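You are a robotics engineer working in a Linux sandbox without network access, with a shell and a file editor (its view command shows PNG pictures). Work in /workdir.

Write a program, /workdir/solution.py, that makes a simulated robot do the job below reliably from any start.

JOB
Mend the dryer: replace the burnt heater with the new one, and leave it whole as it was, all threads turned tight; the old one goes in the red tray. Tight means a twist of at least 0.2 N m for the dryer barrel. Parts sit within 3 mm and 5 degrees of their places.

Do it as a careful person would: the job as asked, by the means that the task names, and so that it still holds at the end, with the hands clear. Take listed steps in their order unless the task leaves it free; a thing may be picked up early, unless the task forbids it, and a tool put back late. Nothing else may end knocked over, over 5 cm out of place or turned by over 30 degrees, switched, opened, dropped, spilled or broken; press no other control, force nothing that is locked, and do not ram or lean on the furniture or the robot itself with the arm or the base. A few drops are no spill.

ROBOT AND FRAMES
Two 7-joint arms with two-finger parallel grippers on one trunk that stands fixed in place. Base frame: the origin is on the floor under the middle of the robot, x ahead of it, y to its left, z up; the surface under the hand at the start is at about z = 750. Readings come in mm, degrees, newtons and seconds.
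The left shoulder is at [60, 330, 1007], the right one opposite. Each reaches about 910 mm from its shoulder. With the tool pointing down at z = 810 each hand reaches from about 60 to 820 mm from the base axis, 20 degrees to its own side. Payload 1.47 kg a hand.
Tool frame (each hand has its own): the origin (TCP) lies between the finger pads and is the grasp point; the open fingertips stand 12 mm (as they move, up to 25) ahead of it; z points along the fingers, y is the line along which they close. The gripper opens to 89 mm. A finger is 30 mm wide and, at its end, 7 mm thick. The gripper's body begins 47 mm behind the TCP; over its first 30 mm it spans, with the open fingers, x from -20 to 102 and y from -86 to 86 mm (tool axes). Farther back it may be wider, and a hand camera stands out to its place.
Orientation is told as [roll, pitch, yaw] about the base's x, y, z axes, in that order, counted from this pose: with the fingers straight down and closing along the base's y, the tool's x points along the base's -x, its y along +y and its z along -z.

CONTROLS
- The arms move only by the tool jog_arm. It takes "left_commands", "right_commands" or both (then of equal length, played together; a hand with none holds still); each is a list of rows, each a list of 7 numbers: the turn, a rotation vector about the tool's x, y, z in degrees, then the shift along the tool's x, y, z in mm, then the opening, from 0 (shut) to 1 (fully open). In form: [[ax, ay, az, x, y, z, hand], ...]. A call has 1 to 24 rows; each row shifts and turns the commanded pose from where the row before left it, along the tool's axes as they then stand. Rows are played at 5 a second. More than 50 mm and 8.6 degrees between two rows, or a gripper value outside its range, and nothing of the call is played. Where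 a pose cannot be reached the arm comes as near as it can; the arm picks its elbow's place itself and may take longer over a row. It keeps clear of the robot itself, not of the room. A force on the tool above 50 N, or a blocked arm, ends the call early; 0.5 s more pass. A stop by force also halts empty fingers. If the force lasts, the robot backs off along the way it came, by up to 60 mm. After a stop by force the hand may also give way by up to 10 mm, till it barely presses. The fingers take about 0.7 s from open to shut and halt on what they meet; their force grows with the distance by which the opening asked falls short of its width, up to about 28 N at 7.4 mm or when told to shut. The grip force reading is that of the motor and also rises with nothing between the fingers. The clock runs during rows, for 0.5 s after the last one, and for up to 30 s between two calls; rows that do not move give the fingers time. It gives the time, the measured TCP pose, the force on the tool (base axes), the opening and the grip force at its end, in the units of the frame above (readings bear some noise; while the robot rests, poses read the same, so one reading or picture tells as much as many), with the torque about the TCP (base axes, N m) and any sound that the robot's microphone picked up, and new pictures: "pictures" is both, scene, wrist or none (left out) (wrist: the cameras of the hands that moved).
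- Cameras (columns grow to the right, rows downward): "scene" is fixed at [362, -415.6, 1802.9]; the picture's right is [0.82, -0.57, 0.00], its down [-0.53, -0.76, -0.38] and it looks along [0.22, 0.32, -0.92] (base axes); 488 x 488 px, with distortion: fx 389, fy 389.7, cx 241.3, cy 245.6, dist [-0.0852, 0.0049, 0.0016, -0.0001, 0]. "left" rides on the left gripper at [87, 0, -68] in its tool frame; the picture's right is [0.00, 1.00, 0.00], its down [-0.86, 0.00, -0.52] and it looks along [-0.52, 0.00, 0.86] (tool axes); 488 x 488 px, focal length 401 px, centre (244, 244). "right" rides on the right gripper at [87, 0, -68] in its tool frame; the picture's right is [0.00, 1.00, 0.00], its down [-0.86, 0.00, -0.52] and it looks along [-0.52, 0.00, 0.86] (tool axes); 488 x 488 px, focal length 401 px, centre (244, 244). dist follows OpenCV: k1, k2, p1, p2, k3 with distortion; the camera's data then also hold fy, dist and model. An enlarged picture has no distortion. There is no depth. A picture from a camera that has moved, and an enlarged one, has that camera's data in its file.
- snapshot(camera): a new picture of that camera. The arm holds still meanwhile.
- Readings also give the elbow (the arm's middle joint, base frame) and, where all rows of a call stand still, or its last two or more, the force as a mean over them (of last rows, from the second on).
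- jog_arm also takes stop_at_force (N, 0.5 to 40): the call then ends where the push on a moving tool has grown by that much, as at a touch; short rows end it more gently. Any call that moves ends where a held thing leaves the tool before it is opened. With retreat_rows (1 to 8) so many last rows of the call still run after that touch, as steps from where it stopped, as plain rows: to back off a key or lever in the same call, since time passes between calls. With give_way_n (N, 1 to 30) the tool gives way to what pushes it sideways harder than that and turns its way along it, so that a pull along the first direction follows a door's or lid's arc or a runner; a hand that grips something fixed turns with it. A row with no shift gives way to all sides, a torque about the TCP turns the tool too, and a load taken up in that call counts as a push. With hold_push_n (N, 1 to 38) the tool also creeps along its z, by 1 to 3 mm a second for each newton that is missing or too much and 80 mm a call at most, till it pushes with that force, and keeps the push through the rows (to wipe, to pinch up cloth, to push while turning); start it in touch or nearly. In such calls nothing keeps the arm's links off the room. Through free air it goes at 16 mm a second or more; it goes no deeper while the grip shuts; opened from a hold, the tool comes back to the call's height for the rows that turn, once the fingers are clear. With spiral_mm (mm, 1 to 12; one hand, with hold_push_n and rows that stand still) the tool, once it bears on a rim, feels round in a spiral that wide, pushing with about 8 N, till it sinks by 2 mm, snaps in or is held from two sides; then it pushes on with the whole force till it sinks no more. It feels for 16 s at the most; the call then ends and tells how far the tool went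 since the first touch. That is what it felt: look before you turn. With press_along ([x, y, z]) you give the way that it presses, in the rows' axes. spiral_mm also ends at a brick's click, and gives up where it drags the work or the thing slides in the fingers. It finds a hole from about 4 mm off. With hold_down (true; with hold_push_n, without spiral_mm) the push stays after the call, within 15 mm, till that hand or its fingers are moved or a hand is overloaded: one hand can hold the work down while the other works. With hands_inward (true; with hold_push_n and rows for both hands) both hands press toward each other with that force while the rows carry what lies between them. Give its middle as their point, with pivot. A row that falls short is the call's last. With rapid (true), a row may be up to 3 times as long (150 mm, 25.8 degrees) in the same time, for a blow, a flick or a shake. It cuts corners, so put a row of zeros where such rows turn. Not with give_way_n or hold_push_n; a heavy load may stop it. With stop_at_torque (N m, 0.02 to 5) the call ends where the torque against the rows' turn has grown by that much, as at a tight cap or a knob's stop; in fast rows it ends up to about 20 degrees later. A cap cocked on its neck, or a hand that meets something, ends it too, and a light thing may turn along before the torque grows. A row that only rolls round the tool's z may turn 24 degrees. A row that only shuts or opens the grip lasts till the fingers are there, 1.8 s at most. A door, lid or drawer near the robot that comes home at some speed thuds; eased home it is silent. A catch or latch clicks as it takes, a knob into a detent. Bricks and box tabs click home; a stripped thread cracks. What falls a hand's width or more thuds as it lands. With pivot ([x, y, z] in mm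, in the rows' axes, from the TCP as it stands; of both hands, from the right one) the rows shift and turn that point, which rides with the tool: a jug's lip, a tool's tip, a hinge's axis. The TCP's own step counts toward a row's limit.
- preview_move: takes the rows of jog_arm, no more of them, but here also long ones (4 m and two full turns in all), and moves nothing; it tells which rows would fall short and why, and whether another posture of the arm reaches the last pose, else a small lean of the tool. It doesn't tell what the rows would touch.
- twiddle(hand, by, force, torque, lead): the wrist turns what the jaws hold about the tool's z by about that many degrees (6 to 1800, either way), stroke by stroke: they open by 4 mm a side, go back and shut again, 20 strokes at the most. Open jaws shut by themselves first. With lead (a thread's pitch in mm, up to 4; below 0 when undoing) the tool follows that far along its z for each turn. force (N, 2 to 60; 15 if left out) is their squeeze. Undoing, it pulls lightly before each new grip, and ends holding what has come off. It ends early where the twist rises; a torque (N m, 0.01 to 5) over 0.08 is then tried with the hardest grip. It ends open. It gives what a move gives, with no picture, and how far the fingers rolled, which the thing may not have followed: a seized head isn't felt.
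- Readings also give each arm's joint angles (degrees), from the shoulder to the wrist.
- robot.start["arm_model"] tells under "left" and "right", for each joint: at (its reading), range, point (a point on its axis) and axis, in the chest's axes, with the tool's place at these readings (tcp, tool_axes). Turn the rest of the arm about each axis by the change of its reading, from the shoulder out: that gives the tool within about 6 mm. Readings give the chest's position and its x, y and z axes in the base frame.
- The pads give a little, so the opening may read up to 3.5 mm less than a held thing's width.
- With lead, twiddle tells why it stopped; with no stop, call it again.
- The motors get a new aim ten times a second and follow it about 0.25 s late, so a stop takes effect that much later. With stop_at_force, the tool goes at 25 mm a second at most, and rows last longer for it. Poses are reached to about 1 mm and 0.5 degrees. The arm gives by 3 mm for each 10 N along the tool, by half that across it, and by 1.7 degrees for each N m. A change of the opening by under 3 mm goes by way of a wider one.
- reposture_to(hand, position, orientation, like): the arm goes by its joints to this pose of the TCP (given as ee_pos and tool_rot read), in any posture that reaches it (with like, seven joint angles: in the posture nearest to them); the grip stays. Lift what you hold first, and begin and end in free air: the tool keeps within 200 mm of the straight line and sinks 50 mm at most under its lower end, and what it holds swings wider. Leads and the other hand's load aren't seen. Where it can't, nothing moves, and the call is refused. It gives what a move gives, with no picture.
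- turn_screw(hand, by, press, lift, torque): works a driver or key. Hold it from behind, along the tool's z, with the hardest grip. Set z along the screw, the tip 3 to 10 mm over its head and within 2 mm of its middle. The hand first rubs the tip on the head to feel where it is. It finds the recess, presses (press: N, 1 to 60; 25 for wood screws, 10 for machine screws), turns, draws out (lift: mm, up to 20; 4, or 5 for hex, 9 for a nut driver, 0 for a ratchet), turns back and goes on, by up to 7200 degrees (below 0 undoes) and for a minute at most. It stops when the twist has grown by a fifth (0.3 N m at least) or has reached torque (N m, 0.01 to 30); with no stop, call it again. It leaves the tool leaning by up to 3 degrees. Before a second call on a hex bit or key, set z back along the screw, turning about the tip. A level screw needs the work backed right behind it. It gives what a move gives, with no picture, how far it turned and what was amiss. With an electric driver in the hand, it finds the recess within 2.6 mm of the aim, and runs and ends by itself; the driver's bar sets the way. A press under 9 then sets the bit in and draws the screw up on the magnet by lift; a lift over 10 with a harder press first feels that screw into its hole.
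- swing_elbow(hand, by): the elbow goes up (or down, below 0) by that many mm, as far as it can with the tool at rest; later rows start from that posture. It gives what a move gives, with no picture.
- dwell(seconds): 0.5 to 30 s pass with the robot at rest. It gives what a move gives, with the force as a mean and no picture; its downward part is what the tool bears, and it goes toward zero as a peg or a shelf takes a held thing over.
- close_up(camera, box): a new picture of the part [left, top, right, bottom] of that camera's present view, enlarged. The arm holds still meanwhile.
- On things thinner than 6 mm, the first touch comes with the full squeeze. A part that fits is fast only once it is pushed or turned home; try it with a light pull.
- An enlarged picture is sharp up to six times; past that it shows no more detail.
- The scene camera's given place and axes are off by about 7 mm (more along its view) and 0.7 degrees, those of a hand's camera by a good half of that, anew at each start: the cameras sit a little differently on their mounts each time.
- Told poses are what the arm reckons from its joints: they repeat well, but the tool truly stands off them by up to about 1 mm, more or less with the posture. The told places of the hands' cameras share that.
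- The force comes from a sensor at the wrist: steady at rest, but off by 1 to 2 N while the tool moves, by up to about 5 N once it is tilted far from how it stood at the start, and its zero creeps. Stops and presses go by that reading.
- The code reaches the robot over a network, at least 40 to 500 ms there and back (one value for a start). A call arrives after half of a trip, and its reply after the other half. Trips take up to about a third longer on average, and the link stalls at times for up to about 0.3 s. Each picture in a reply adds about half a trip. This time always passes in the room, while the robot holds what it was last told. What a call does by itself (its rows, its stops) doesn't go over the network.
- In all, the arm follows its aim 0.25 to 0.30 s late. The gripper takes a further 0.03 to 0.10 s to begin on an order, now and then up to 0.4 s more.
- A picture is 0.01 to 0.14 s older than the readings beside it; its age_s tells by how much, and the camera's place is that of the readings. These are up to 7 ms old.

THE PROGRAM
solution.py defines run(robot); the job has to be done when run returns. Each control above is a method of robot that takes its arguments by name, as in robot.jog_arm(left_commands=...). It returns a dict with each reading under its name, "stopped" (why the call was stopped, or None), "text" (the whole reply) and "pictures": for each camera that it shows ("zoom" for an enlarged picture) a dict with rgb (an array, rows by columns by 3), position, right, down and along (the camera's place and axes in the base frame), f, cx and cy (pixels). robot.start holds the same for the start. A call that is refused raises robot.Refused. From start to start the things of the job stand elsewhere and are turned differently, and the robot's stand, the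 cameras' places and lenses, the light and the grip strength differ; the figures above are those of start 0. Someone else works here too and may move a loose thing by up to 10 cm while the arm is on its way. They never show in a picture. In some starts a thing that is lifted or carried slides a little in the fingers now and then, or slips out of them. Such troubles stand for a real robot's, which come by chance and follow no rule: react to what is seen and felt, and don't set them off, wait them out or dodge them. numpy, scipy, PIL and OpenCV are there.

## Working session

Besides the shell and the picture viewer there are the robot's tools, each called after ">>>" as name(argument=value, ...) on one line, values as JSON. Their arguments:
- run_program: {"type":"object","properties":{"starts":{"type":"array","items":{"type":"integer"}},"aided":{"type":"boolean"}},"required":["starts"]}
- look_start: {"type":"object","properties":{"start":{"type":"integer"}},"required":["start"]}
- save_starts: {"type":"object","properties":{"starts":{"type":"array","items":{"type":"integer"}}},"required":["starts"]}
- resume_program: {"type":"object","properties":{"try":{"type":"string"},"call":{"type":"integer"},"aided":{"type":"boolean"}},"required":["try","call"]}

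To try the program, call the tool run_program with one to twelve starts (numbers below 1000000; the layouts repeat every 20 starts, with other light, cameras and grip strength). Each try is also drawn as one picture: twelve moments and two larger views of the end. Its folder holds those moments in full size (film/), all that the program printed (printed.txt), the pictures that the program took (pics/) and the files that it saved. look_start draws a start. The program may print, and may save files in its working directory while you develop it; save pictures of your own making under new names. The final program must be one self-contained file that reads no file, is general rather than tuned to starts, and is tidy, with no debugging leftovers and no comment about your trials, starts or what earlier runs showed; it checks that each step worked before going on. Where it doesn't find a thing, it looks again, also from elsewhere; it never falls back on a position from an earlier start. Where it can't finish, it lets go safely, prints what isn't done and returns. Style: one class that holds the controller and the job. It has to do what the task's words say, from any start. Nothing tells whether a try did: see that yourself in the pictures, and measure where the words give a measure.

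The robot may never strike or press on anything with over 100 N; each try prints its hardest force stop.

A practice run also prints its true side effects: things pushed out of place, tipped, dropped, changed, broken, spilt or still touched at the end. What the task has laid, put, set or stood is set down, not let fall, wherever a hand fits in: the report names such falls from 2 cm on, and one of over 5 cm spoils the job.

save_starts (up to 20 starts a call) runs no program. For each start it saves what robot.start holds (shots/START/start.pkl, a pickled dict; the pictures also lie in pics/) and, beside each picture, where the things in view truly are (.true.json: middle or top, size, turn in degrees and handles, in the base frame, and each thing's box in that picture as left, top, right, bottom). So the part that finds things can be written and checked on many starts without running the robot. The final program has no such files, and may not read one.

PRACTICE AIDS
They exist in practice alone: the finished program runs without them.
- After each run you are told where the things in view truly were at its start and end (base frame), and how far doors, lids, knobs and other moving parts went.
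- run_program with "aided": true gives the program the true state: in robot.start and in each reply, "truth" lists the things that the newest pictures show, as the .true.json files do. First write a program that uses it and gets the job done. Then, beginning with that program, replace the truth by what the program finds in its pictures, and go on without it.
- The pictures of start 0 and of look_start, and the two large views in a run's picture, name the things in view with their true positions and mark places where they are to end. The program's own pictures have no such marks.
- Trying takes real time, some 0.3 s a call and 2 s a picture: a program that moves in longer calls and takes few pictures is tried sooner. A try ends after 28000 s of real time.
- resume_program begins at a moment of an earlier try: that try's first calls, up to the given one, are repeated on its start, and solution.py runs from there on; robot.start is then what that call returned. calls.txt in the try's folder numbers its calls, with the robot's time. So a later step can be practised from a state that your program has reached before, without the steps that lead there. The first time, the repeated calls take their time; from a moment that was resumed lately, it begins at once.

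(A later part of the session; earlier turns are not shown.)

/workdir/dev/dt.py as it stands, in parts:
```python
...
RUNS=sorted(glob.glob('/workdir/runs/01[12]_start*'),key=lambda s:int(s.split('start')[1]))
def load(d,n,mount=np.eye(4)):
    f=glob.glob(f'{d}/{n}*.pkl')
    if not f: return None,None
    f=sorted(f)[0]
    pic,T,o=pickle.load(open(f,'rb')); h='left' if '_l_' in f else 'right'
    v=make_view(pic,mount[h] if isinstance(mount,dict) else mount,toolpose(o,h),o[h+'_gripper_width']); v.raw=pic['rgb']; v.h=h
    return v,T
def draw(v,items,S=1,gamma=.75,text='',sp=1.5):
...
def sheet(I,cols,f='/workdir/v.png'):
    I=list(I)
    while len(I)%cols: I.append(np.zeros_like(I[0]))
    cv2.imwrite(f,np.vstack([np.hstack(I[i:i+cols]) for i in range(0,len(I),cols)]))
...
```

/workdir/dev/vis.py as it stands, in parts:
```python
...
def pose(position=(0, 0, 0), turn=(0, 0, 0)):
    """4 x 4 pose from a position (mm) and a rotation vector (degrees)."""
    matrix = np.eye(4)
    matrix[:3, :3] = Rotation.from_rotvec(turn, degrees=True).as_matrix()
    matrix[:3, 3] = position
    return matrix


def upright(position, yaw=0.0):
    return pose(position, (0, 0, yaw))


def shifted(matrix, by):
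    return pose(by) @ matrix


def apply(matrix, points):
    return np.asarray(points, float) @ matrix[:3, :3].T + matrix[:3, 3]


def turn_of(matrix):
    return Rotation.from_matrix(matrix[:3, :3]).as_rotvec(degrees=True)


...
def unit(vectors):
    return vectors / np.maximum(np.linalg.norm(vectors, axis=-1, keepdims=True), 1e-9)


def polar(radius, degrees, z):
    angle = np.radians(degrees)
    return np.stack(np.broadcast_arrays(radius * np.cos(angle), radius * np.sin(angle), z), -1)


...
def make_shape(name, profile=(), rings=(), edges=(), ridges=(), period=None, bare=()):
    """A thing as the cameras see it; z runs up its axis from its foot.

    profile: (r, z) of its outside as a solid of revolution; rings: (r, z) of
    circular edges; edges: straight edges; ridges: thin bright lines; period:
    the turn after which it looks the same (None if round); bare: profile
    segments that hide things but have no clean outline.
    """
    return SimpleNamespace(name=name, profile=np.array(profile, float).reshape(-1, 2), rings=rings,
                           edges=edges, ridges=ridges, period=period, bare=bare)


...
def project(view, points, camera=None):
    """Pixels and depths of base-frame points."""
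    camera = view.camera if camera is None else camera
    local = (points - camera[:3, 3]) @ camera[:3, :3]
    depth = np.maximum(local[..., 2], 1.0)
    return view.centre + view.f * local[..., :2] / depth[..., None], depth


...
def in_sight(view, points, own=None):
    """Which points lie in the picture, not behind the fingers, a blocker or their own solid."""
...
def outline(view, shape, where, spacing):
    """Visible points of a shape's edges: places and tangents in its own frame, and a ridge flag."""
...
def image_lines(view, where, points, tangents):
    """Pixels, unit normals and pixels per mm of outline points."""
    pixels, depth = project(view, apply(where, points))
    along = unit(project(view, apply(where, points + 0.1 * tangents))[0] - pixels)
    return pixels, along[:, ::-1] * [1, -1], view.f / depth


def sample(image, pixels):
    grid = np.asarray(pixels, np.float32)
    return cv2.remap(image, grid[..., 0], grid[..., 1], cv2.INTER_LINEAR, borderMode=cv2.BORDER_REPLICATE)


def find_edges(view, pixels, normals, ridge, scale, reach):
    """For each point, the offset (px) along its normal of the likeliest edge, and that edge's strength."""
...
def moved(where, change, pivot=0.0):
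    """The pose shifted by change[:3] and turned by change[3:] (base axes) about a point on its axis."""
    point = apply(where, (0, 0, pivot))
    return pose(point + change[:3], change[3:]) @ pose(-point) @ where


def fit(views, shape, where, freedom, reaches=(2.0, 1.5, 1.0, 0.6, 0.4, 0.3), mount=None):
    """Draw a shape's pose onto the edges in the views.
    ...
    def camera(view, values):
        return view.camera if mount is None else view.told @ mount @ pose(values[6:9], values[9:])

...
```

View /workdir/v.png

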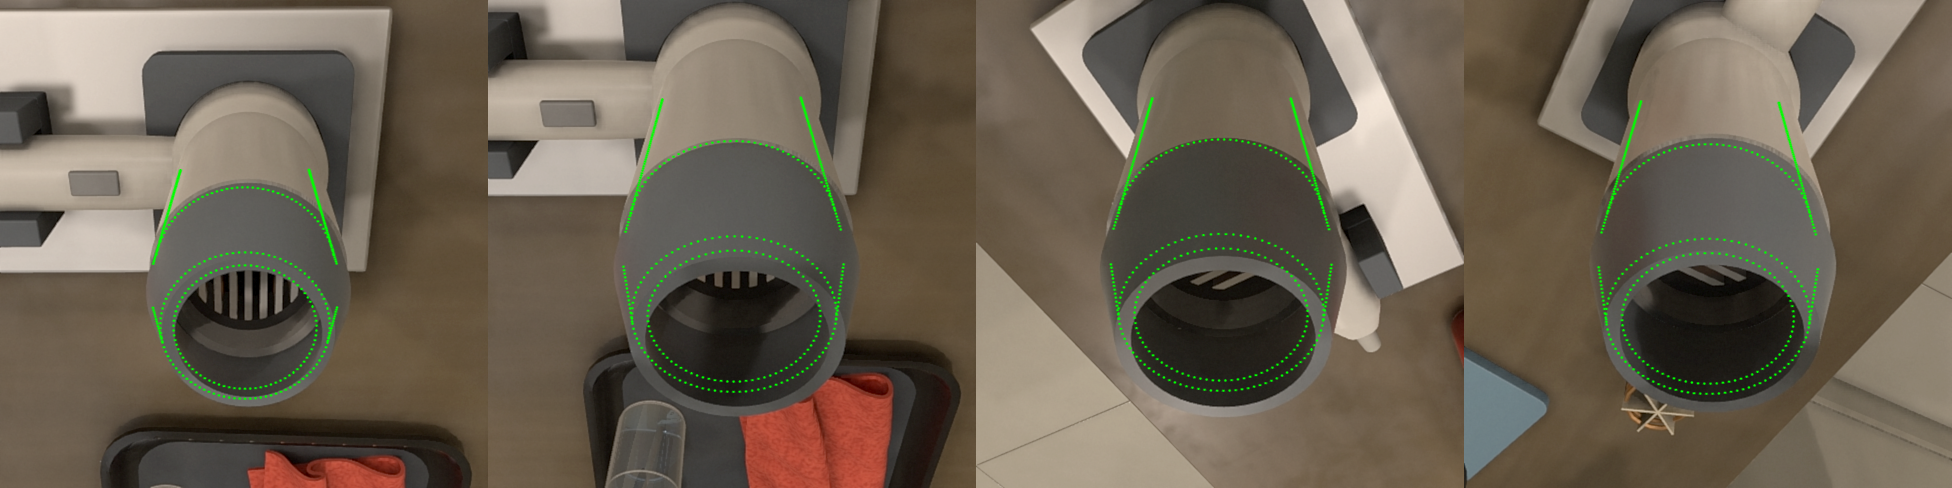

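```bash
cd /workdir/dev; cat >> vis.py <<'E'


def direction_field(view, blur):
    """Edge directions as doubled-angle vectors; their length nears 1 on any clear edge."""
    gx, gy = (cv2.Sobel(view.rgb, cv2.CV_32F, *order) / 8 for order in ((1, 0), (0, 1)))
    xx, yy, xy = (cv2.GaussianBlur(product.sum(2), (0, 0), 0.8) for product in (gx * gx, gy * gy, gx * gy))
    field = np.dstack([xx - yy, 2 * xy]) / (xx + yy + 4.0 ** 2)[..., None]
    return cv2.GaussianBlur(field, (0, 0), blur)


def edge_scores(view, field, shape, where, poses, spacing=3.0):
    """How well each of the poses, all near `where`, lays the shape's outline on edges."""
    points, tangents, _ = outline(view, shape, where, spacing)
    if len(points) < 20:
        return np.zeros(len(poses))
    normals = image_lines(view, where, points, tangents)[1]
    doubled = np.column_stack([normals[:, 0] ** 2 - normals[:, 1] ** 2, 2 * normals[:, 0] * normals[:, 1]])
    pixels = project(view, np.einsum("kij,nj->kni", poses[:, :3, :3], points) + poses[:, None, :3, 3])[0]
    return (sample(field, pixels) * doubled).sum((1, 2)) / np.sqrt(len(points)) * np.sqrt(spacing)


def sweep(view, shape, around, span, count=4, turns=(0.0,)):
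    """The likeliest poses of a shape moved level by up to `span` mm from `around`, and turned by `turns`."""
    scale = view.f / max(project(view, around[:3, 3])[1], 100.0)
    step = max(1.0, 1.2 / scale)
    field = direction_field(view, max(0.6 * step * scale, 0.8))
    blocks = int(np.ceil(span / 15.0))
    width = 2.0 * span / blocks
    ticks = np.arange(-width / 2, width / 2, step)
    grid = np.stack(np.meshgrid(ticks, ticks, [0.0]), -1).reshape(-1, 3)
    found = []
    for i, j in np.ndindex(blocks, blocks):
        block = shifted(around, [(i + 0.5) * width - span, (j + 0.5) * width - span, 0])
        pixel = project(view, apply(block, (0, 0, shape.height / 2)))[0]
        if np.all(np.abs(pixel - 244) < 264):
            for turn in turns:
                where = block @ upright((0, 0, 0), turn)
                poses = np.repeat(where[None], len(grid), 0)
                poses[:, :3, 3] += grid
                scores = edge_scores(view, field, shape, where, poses)
                found.append((scores.max(), poses[scores.argmax()]))
    best = []
    for score, where in sorted(found, key=lambda item: -item[0]):
        if len(best) < count and all(np.linalg.norm(where[:3, 3] - other[:3, 3]) > 6 for _, other in best):
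            best.append((score, where))
    return best
E
sed -i 's/edges=edges, ridges=ridges, period=period, bare=bare)/edges=edges, ridges=ridges, period=period, bare=bare, height=profile[-1][1] if len(profile) else 0)/' vis.py
cat > shp.py <<'E'
from dt import *
def outline_all(view,shape,where,counts=None):
    eye=apply(np.linalg.inv(where),view.camera[:3,3])
    lines=[(a,b,False) for a,b in shape.edges]+[(a,b,True) for a,b in shape.ridges]; ids=['e%d'%i for i in range(len(shape.edges))]+['l%d'%i for i in range(len(shape.ridges))]
    for index,((r0,z0),(r1,z1)) in enumerate(zip(shape.profile,shape.profile[1:])):
        if z1-z0>2 and index not in shape.bare:
            c=np.clip((r0+(r1-r0)*(eye[2]-z0)/(z1-z0))/np.hypot(*eye[:2]),-1,1)
            for side in(-1,1):
                a=np.degrees(np.arctan2(eye[1],eye[0])+side*np.arccos(c)); lines.append((polar(r0,a,z0),polar(r1,a,z1),False)); ids.append('s%d'%index)
    P,Tn,R,I,C=[],[],[],[],[]
    for k,(a,b,f) in enumerate(lines):
        sp=np.subtract(b,a); n=counts[k] if counts else max(1,round(np.linalg.norm(sp)/1.5)); C.append(n)
        P.append(a+sp*(np.arange(n)[:,None]+.5)/n); Tn.append(np.tile(unit(sp),(n,1))); R+=[f]*n; I+=[ids[k]]*n
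    for k,(r,z) in enumerate(shape.rings):
        n=counts[len(lines)+k] if counts else round(2*np.pi*r/1.5); C.append(n); an=np.linspace(0,360,n,endpoint=False)
        P.append(polar(r,an,z)); Tn.append(polar(1.,an+90,0.)); R+=[False]*n; I+=['r%d'%k]*n
    return np.concatenate(P),np.concatenate(Tn),np.array(R),np.array(I),C
def refine(build,q,qs,groups,reaches):
    """groups: dict(views, pose, freedom, mount or None). q: dict of params, qs: sigma"""
    keys=[k for k in q if qs.get(k,1.5)>0]; q0=dict(q)
    for reach in reaches:
        H=np.diag([1/qs.get(k,1.5)**2 for k in keys]); b=H@np.array([q[k]-q0[k] for k in keys]); stats={}
        sh=build(q)
        for g in groups:
            r=fit(g['views'],sh,g['pose'],g['freedom'],(reach,reach),g['mount'])
            g['pose']=r.pose; g['support']=r.support
            if g['mount'] is not None:
                g['mount']=r.mount
                for v in g['views']: v.camera=v.told@r.mount
            J=[];K=[];M=[];W=[]
            spread=np.concatenate([g['freedom'],[3,3,3,.4,.4,.4] if g['mount'] is not None else np.zeros(6)]); free=np.flatnonzero(spread)
            for v in g['views']:
                P,Tn,R,I,C=outline_all(v,sh,g['pose']); s=in_sight(v,apply(g['pose'],P),(sh,g['pose']))
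                if s.sum()<5: continue
                px,n,sc=image_lines(v,g['pose'],P[s],Tn[s]); off,st=find_edges(v,px,n,R[s],sc,reach); m=-off/sc
                f=lambda Pp,W_=g['pose'],cam=v.camera: ((project(v,apply(W_,Pp[s]),cam)[0]-px)*n).sum(1)/sc
                J.append(np.column_stack([f(outline_all(v,build({**q,k:q[k]+.02}),g['pose'],C)[0])/.02 for k in keys]))
                K.append(np.column_stack([f(P,moved(g['pose'],.01*np.eye(12)[k][:6]),v.camera@pose(.01*np.eye(12)[k][6:9],.01*np.eye(12)[k][9:]))/.01 for k in free]) if len(free) else np.zeros((s.sum(),0)))
                M.append(m); W.append(6*st/(1+(m/(.7*reach))**2)**2)
                for i,mm,ss in zip(I[s],m,st): stats.setdefault(i,[]).append((mm,ss))
            if not J: continue
            J,K,M,W=map(np.concatenate,(J,K,M,W))
            A=K.T@(K*W[:,None])+np.diag(1/spread[free]**2); Bm=J.T@(K*W[:,None])
            H+=J.T@(J*W[:,None])-Bm@np.linalg.solve(A,Bm.T); b+=J.T@(W*M)-Bm@np.linalg.solve(A,K.T@(W*M))
        for k,dv in zip(keys,np.linalg.solve(H,b)): q[k]-=dv
    print({k:round(float(v),2) for k,v in q.items()})
    for i,l in sorted(stats.items()):
        l=np.array(l); ok=np.abs(l[:,0])<.4; print('  ',i,len(l),'sup %.2f'%np.mean(ok*l[:,1]),'rms %.3f'%np.sqrt(np.mean(l[ok,0]**2)),end=';')
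    print(); return q
def mount6(m): return np.concatenate([m[:3,3],turn_of(m)])
E
cat > t2.py <<'E'
from shp import *
import time
def build(q): return make_shape('barrel',[(q['rb'],0),(q['rb'],q['zn']-.1),(q['rn'],q['zn']),(q['rn'],q['zc']),(q['rt'],q['zt'])],[(q['rn'],q['zn']),(q['rt'],q['zt']),(q['ri'],q['zt'])])
q=dict(rb=28.3,rn=28,zn=82,zc=94,rt=22.5,ri=19,zt=116)
B=build(q); G=[]
t=time.time()
for d in RUNS[::2]:
  for ks in((2,3,4,5),(7,8,9,10)):
    V=[load(d,'p%02d'%k) for k in ks]; T=V[0][1]; V=[v for v,_ in V]
    W=upright([*T['dryer nozzle']['centre'][:2],804])
    P=[fit([v],B,sweep(v,B,W,12)[0][1],[3,3,4,0,0,0]).pose[:3,3] for v in V]
    A=np.vstack([np.hstack([v.told[:3,:3],-np.eye(3)[:,:2]]) for v in V]); b=np.concatenate([[0,0,804]-p for p in P])
    x=np.linalg.lstsq(A,b,rcond=None)[0]; m=pose(x[:3])
    for v in V: v.camera=v.told@m
    G.append(dict(views=V,pose=upright([*x[3:],804]),freedom=[2,2,0,0,0,0],mount=m,W=W))
print(time.time()-t)
q=refine(build,q,dict(zt=0),G,(1.5,1,1,.6,.4,.3))
for g in G: print(g['pose'][:3,3]-g['W'][:3,3],mount6(g['mount']),'%.2f'%g['support'])
sheet([draw(v,[(build(q),g['pose'])]) for g in (G[1],G[6]) for v in g['views']],4)
E
python t2.py
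```

```text
3.712019681930542
{'rb': 28.65, 'rn': 28.5, 'zn': 81.59, 'zc': 93.13, 'rt': 21.11, 'ri': 17.95, 'zt': 116.0}
   r0 3203 sup 0.82 rms 0.132;   r1 5632 sup 0.70 rms 0.134;   r2 4800 sup 0.90 rms 0.124;   s0 6912 sup 0.74 rms 0.164;   s2 1024 sup 0.73 rms 0.173;   s3 2048 sup 0.76 rms 0.158;
[-0.11  0.37  0.  ] [-3.4   3.67 -3.67 -0.44 -0.24 -0.09] 0.78
[-0.06  0.41  0.  ] [ 1.23  0.27 -2.32 -0.48 -0.14  0.56] 0.77
[-0.31  0.47  0.  ] [ 0.9   2.06  3.   -0.22 -0.33 -0.12] 0.81
[-0.76  0.56  0.  ] [-2.79  0.77 -4.81  0.11 -0.11  0.09] 0.80
[0.65 0.42 0.  ] [-1.9   0.55  5.67  0.25  0.7  -0.37] 0.80
[0.08 0.04 0.  ] [ 0.87 -0.17  5.09 -0.81  0.55 -0.42] 0.70
[-0.81 -0.49  0.  ] [-2.49 -0.04  7.21 -1.09  0.66 -0.65] 0.71
[0.32 0.18 0.  ] [-0.41 -1.95 -0.13 -0.32 -0.23  0.05] 0.80
[-0.34  0.13  0.  ] [ 2.19 -0.16 -1.44 -0.47  0.04  0.  ] 0.80
[-0.2  -0.06  0.  ] [ 0.54  0.5  -1.05  0.06  0.73 -0.73] 0.81
[-0.16 -0.12  0.  ] [-1.43  0.73  3.96 -0.32 -0.23  0.11] 0.82
[-0.48  0.2   0.  ] [ 4.92 -2.31 -3.03  0.16  0.05  0.39] 0.80
[ 0.08 -0.51  0.  ] [-1.17  1.71 -3.88 -0.35 -0.25  0.42] 0.71
[-0.84 -0.18  0.  ] [-1.03  3.43 -5.34  0.58 -0.2   0.52] 0.76
[-0.07 -0.4   0.  ] [-2.18 -0.65 -1.28 -0.28 -0.01 -0.22] 0.74
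[-0.23 -0.75  0.  ] [-3.81 -0.85 -3.68 -0.03 -0.3  -0.24] 0.76
```

View /workdir/v.png

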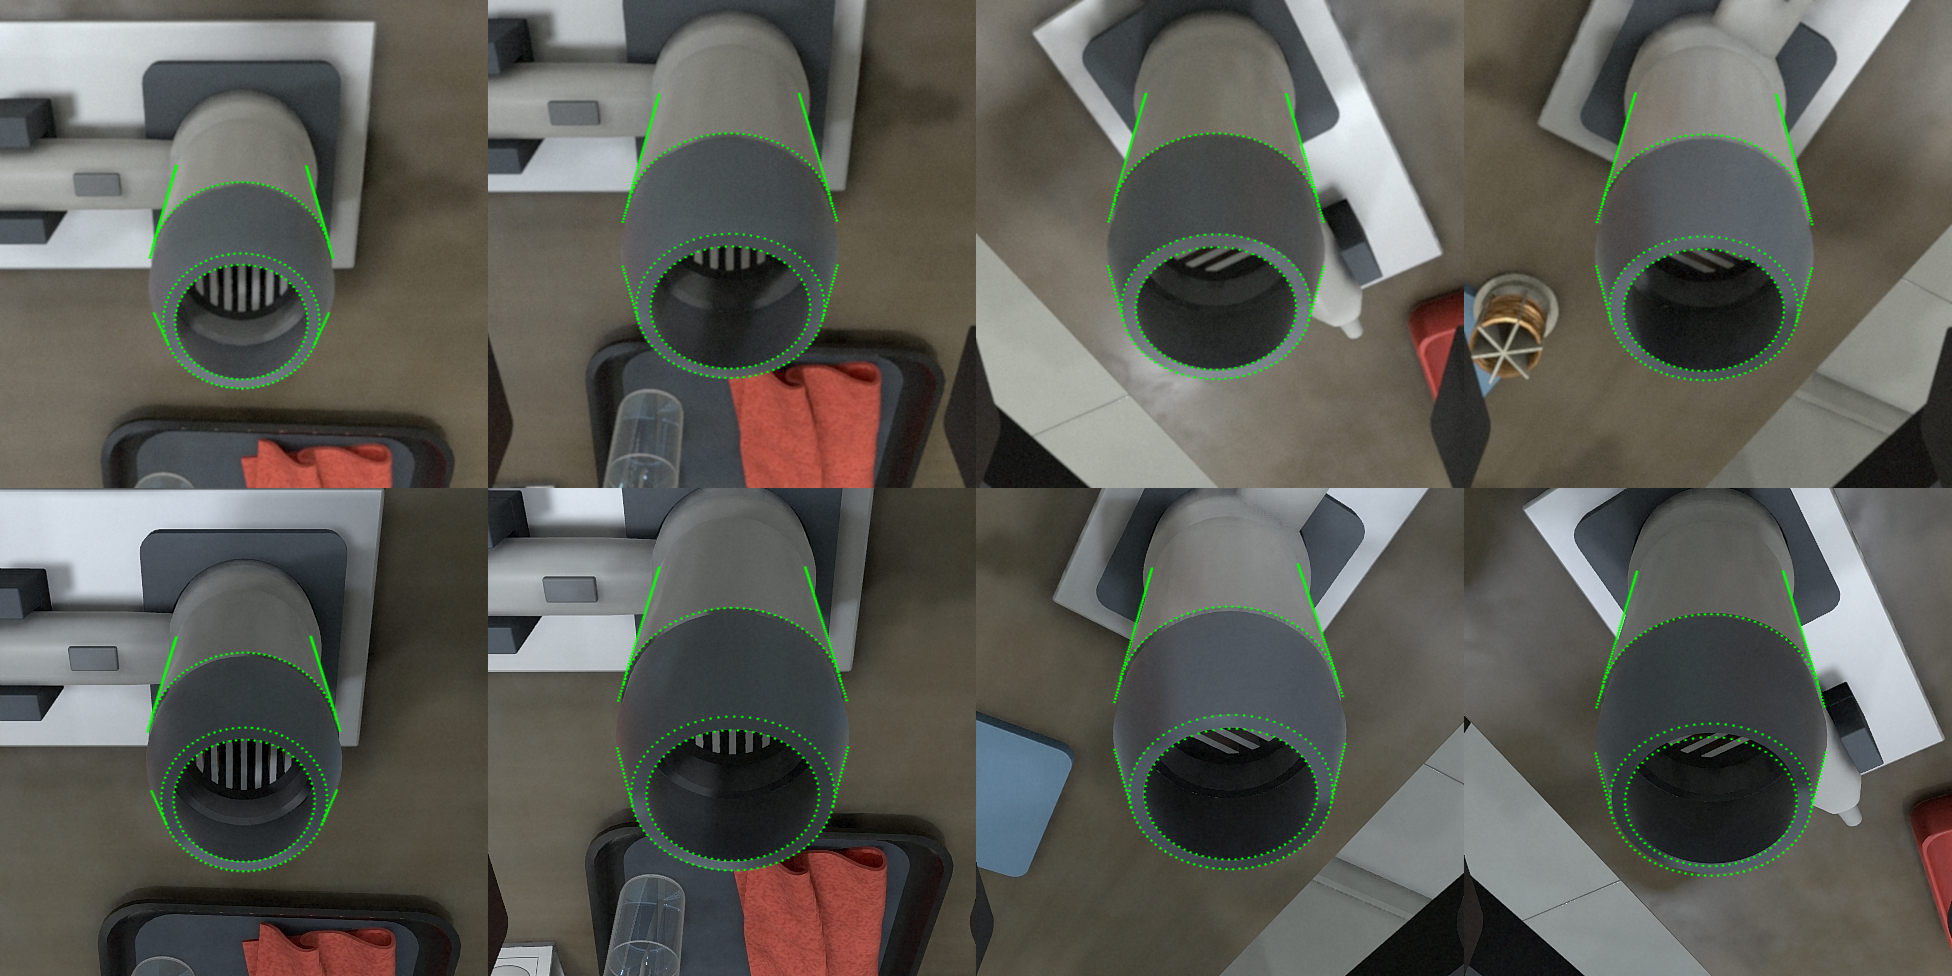

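```bash
cd /workdir; python - <<'E'
import cv2,numpy as np,glob
I=[]
for s,n in ((9,'p22'),(8,'p24'),(6,'p12'),(4,'p25'),(13,'p11'),(13,'p13')):
    f=glob.glob(f'runs/012_start{s}/{n}*.png')[0]
    im=cv2.resize(cv2.imread(f),(650,650),interpolation=cv2.INTER_CUBIC); im=(255*(im/255.)**.7).astype(np.uint8); cv2.putText(im,f'{s} {n}',(4,14),0,.5,(0,255,255),1); I.append(im)
cv2.imwrite('v.png',np.vstack([np.hstack(I[i:i+3]) for i in (0,3)]))
E
```

```text
(no output)
```

View /workdir/v.png

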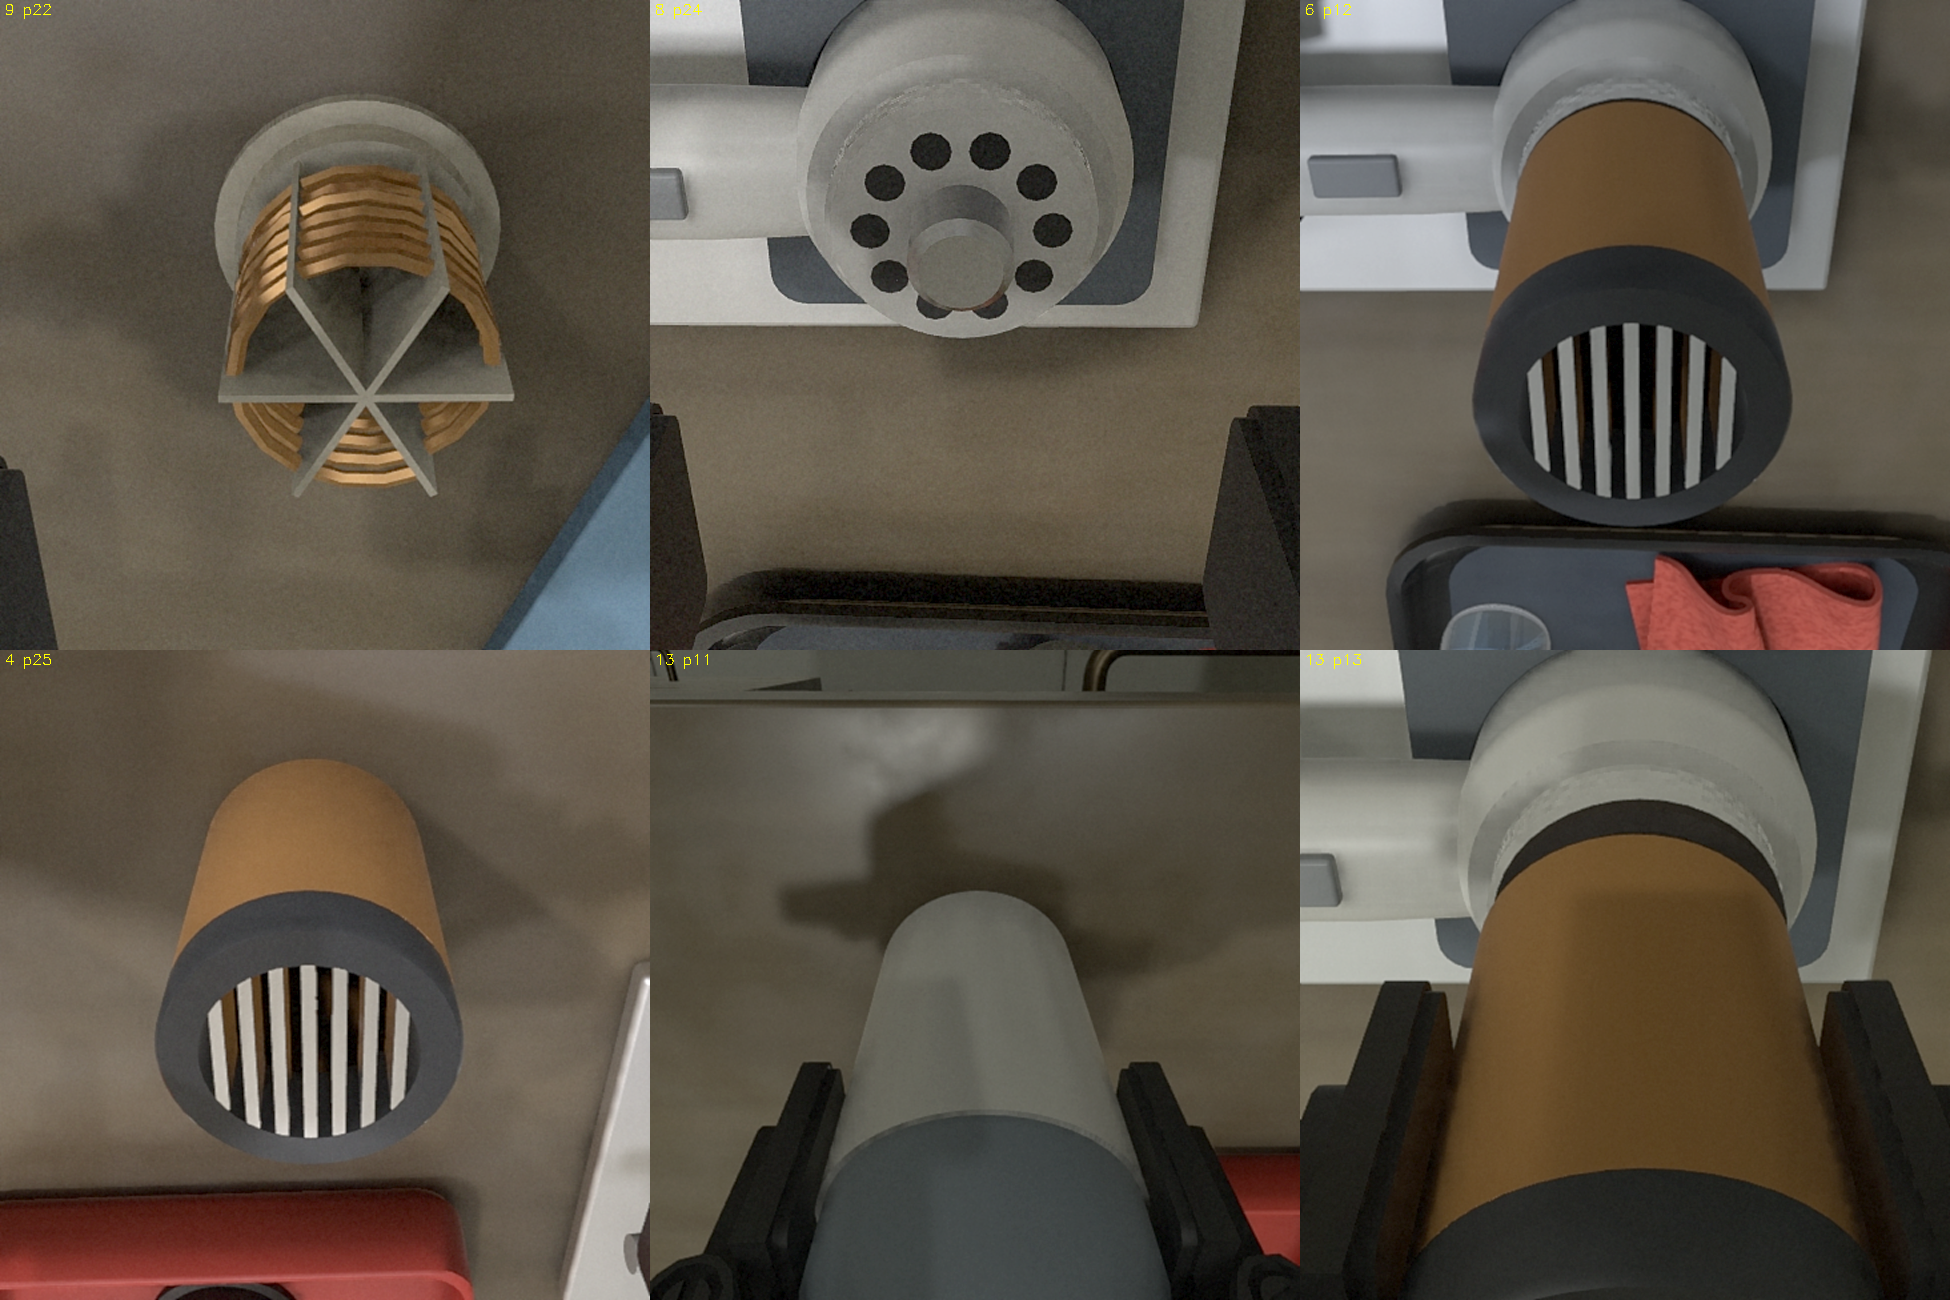

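```bash
cd /workdir/dev; cat > t3.py <<'E'
from shp import *
def barrel(q): return make_shape('barrel',[(q['rb'],0),(q['rb'],q['zn']-.01),(q['rn'],q['zn']),(q['rn'],q['zc']),(q['rt'],q['zt'])],[(q['r0'],0),(q['rr'],q['zn']),(q['rt'],q['zt']),(q['ri'],q['zt'])])
q=dict(rb=28.5,r0=28.5,rn=28,rr=28.2,zn=82,zc=94,rt=21,ri=18,zt=116)
B=barrel(q); G=[]; CAL={}
for d in RUNS:
  for h,ks in(('left',(2,3,4,5)),('right',(7,8,9,10))):
    V=[load(d,'p%02d'%k) for k in ks]; T=V[0][1]; V=[v for v,_ in V]
    W=upright([*T['dryer nozzle']['centre'][:2],804])
    P=[fit([v],B,sweep(v,B,W,12)[0][1],[3,3,4,0,0,0]).pose[:3,3] for v in V]
    A=np.vstack([np.hstack([v.told[:3,:3],-np.eye(3)[:,:2]]) for v in V]); b=np.concatenate([[0,0,804]-p for p in P])
    x=np.linalg.lstsq(A,b,rcond=None)[0]; m=pose(x[:3])
    for v in V: v.camera=v.told@m
    G.append(dict(views=V,pose=upright([*x[3:],804]),freedom=[2,2,0,0,0,0],mount=m,W=W,d=d,h=h))
q=refine(barrel,q,dict(zt=0,zn=0,r0=0),G,(1.5,1,.6,.4,.3))
for g in G: CAL.setdefault(g['d'],{})[g['h']]=g['mount']
pickle.dump(CAL,open('cal.pkl','wb'))
E=np.array([g['pose'][:2,3]-g['W'][:2,3] for g in G]); print(E.mean(0),E.std(0)); M=np.array([mount6(g['mount']) for g in G]); print(M.mean(0),M.std(0)); print(np.array([g['support'] for g in G]))
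G=[]; B=barrel(q)
for d in RUNS:
    for n in('p28','p11','p29'):
        v,T=load(d,n,CAL[d])
        if v is None or T['dryer barrel']['tilt']>1: continue
        W=upright(np.array(T['dryer barrel']['centre'])-[0,0,45])
        if n=='p28': W[2,3]=750
        G.append(dict(views=[v],pose=W,freedom=[2,2,1,0,0,0] if n=='p28' else [2,2,2,.3,.3,0],mount=None,W=W,n=n))
q=refine(barrel,q,dict(zt=0,rt=0,ri=0),G,(1.5,1,.6,.4,.3))
for n in('p28','p11','p29'):
    E=np.array([[*(g['pose'][:3,3]-g['W'][:3,3]),*turn_of(g['pose'])[:2],g['support']] for g in G if g['n']==n]); print(n,E.mean(0),E.std(0))
sheet([draw(g['views'][0],[(barrel(q),g['pose'])]) for g in G[3:11]],4)
E
python t3.py
```

```text
{'rb': 28.6, 'r0': 28.5, 'rn': 28.35, 'rr': 28.56, 'zn': 82.0, 'zc': 93.43, 'rt': 21.05, 'ri': 17.9, 'zt': 116.0}
   r0 5992 sup 0.57 rms 0.172;   r1 6796 sup 0.81 rms 0.135;   r2 11264 sup 0.69 rms 0.138;   r3 9600 sup 0.88 rms 0.126;   s0 14080 sup 0.74 rms 0.163;   s2 2048 sup 0.73 rms 0.194;   s3 4096 sup 0.75 rms 0.157;
[-0.17 -0.04] [0.43 0.49]
[-0.75 -0.09  0.63 -0.16  0.02 -0.02] [2.42 2.41 4.7  0.3  0.31 0.35]
[0.75 0.72 0.74 0.78 0.77 0.78 0.74 0.75 0.81 0.72 0.7  0.39 0.68 0.78 0.75 0.67 0.78 0.78 0.78 0.77 0.79 0.77 0.79 0.78 0.7  0.74 0.78 0.79 0.73 0.74 0.77 0.8 ]
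{'rb': 28.62, 'r0': 28.56, 'rn': 27.67, 'rr': 28.67, 'zn': 82.46, 'zc': 95.65, 'rt': 21.05, 'ri': 17.9, 'zt': 116.0}
   r0 2158 sup 0.98 rms 0.069;   r1 2235 sup 0.74 rms 0.133;   r2 1408 sup 0.75 rms 0.109;   r3 1200 sup 0.96 rms 0.086;   s0 4185 sup 0.96 rms 0.066;   s2 743 sup 0.88 rms 0.208;   s3 536 sup 0.77 rms 0.154;
p28 [-0.11  0.08  0.37  0.    0.    0.87] [0.61 0.51 1.06 0.   0.   0.05]
p11 [-0.48 -0.08  0.42  0.1   0.39  0.9 ] [0.95 0.69 1.43 0.18 0.29 0.02]
p29 [-0.58  0.07 -0.06  0.01  0.01  0.93] [0.94 0.77 1.39 0.12 0.25 0.02]
```

View /workdir/v.png

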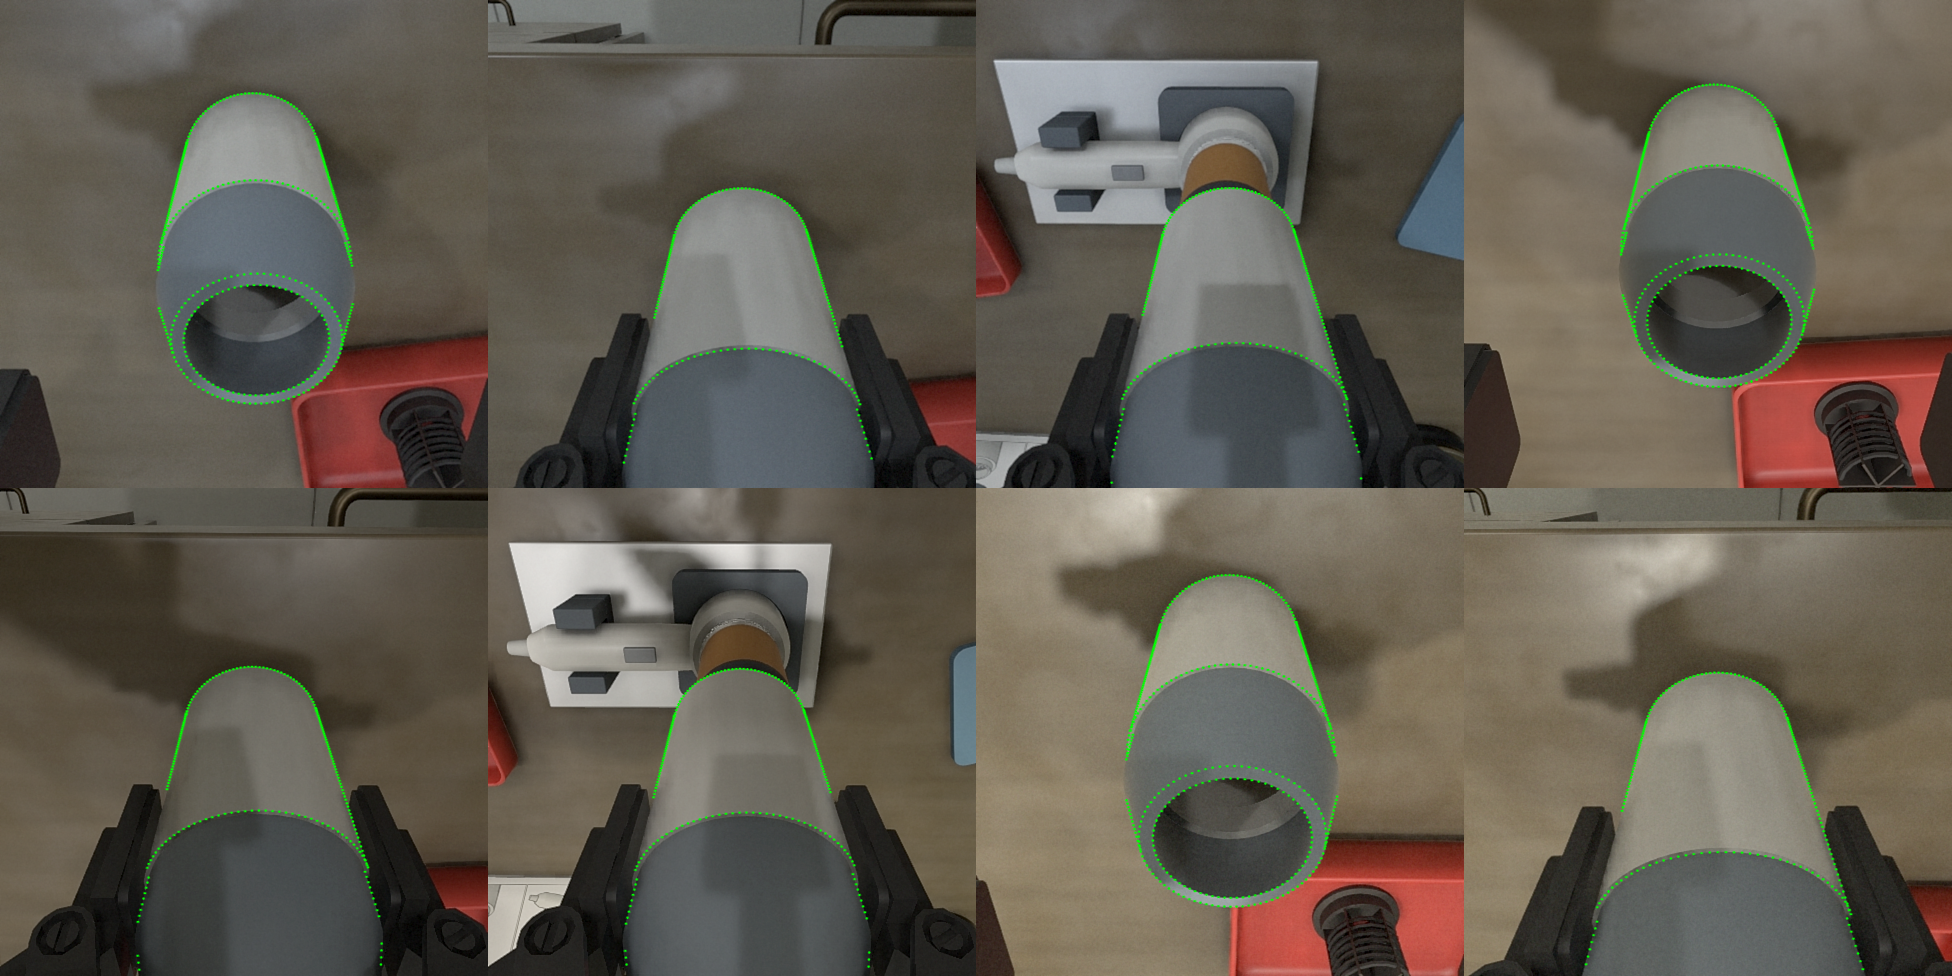

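```bash
cd /workdir/dev; cat > t4.py <<'E'
from shp import *
CAL=pickle.load(open('cal.pkl','rb')); RUNS=[d for d in RUNS if not d.endswith('start5')]
def shield(q):
    bars=[((-L,k*q['p'],q['zb']),(L,k*q['p'],q['zb'])) for k,L in zip(range(-2,3),(7,9,9,9,7))]
    return make_shape('shield',[(q['r'],0),(q['r'],q['zg']),(q['rg'],q['zg']+.01),(q['rg'],q['zt'])],[(q['r'],0),(q['rg'],q['zg']),(q['rg'],q['zt']),(q['ri'],q['zt'])],ridges=bars,period=180)
q=dict(r=23.5,rg=23.5,zg=55,zt=65,ri=16.5,p=4.5,zb=64.99)
G=[]
for d in RUNS:
    for n in('p12','p25','p14','p26'):
        v,T=load(d,n,CAL[d])
        if v is None or T['heat shield']['tilt']>1: continue
        W=upright(np.array(T['heat shield']['centre'])-[0,0,27.5],T['front grille']['yaw']+90)
        if n in('p25','p12'): W[2,3]=750 if n=='p25' else 817
        G.append(dict(views=[v],pose=W,freedom=[2,2,1,0,0,2] if n in('p25','p12') else [2,2,2,.3,.3,0],mount=None,W=W,n=n))
import shp
q=refine(shield,q,dict(zb=0),G,(1.5,1,.6,.4,.3))
for n in('p12','p25','p14','p26'):
    E=np.array([[*(g['pose'][:3,3]-g['W'][:3,3]),*turn_of(g['pose']@np.linalg.inv(g['W'])),g['support']] for g in G if g['n']==n]); print(n,E.mean(0),E.std(0))
I=[draw(g['views'][0],[(shield(q),g['pose'])]) for g in G[4:8]]
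def heater(q):
    fins=[(polar(3.,a,q['zt']),polar(q['rf']-.5,a,q['zt'])) for a in range(0,360,60)]+[(polar(q['rf'],a,q['zs']+2),polar(q['rf'],a,q['zt']-1)) for a in range(0,360,60)]
    return make_shape('heater',[(q['r'],0),(q['r'],q['zf']),(q['rs'],q['zf']+.01),(q['rs'],q['zs']),(18,q['zs']+.01),(18,q['zt']-.01)],[(q['r'],0),(q['r'],q['zf']),(q['rs'],q['zf']),(q['rs'],q['zs'])],ridges=fins,period=60,bare=(2,4))
q=dict(r=23.5,zf=3,rs=20,zs=9,rf=19,zt=48)
G=[]
for d in RUNS:
    for ns in(('p21','p22'),('p23',),('p24',)):
        V=[load(d,n,CAL[d]) for n in ns]; T=V[0][1]; V=[v for v,_ in V]; t=T['new heater']
        if t['tilt']>1: continue
        W=upright(np.array(t['centre'])-[0,0,24],t['yaw'])
        G.append(dict(views=V,pose=W,freedom=[2,2,1,0,0,2] if ns[0]!='p23' else [2,2,2,.3,.3,2],mount=None,W=W,n=ns[0]))
q=refine(heater,q,dict(),G,(1.5,1,.6,.4,.3))
for n in('p21','p23','p24'):
    E=np.array([[*(g['pose'][:3,3]-g['W'][:3,3]),*turn_of(g['pose']@np.linalg.inv(g['W'])),g['support']] for g in G if g['n']==n]); print(n,E.mean(0),E.std(0))
I+=[draw(g['views'][0],[(heater(q),g['pose'])]) for g in G[3:7]]
sheet(I,4)
E
python t4.py
```

```text
{'r': 23.62, 'rg': 23.32, 'zg': 54.5, 'zt': 64.78, 'ri': 16.89, 'p': 4.52, 'zb': 64.99}
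   l0 383 sup 0.93 rms 0.202;   l1 518 sup 0.94 rms 0.203;   l2 518 sup 0.90 rms 0.193;   l3 519 sup 0.91 rms 0.187;   l4 389 sup 0.92 rms 0.183;   r0 2626 sup 0.91 rms 0.110;   r1 2470 sup 0.93 rms 0.123;   r2 4097 sup 0.59 rms 0.213;   r3 3141 sup 0.86 rms 0.177;   s0 2897 sup 0.92 rms 0.096;   s2 506 sup 0.79 rms 0.250;
p12 [-0.45  0.1  -0.12  0.    0.   -1.21  0.82] [0.37 0.51 0.38 0.   0.   3.05 0.03]
p25 [-0.21  0.09  0.03  0.    0.   -0.48  0.87] [0.52 0.52 0.42 0.   0.   2.79 0.01]
p14 [ 0.02  0.16 -0.04  0.12  0.35  0.    0.84] [0.49 0.52 0.45 0.15 0.3  0.   0.03]
p26 [-0.18  0.07 -0.17  0.    0.35 -0.    0.77] [0.6  0.56 0.49 0.13 0.15 0.   0.03]
{'r': 23.54, 'zf': 2.94, 'rs': 19.81, 'zs': 9.96, 'rf': 19.02, 'zt': 47.98}
   l0 476 sup 0.82 rms 0.099;   l1 476 sup 0.89 rms 0.094;   l10 460 sup 0.59 rms 0.142;   l11 414 sup 0.55 rms 0.170;   l2 478 sup 0.89 rms 0.084;   l3 473 sup 0.81 rms 0.096;   l4 463 sup 0.80 rms 0.114;   l5 466 sup 0.84 rms 0.085;   l6 559 sup 0.70 rms 0.145;   l7 828 sup 0.76 rms 0.135;   l8 831 sup 0.77 rms 0.131;   l9 667 sup 0.67 rms 0.130;   r0 2073 sup 0.80 rms 0.124;   r1 2772 sup 0.85 rms 0.119;   r2 1802 sup 0.75 rms 0.122;   r3 2071 sup 0.82 rms 0.116;   s0 148 sup 0.97 rms 0.102;
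p21 [-0.09  0.12  0.06  0.    0.   -0.13  0.84] [0.45 0.51 0.58 0.   0.   0.63 0.03]
p23 [ 0.02  0.14 -0.03 -0.13  0.2   0.04  0.79] [0.67 0.52 0.45 0.23 0.32 0.63 0.03]
p24 [ 0.05  0.13  0.02  0.    0.   -0.12  0.72] [0.53 0.58 0.29 0.   0.   0.45 0.04]
```

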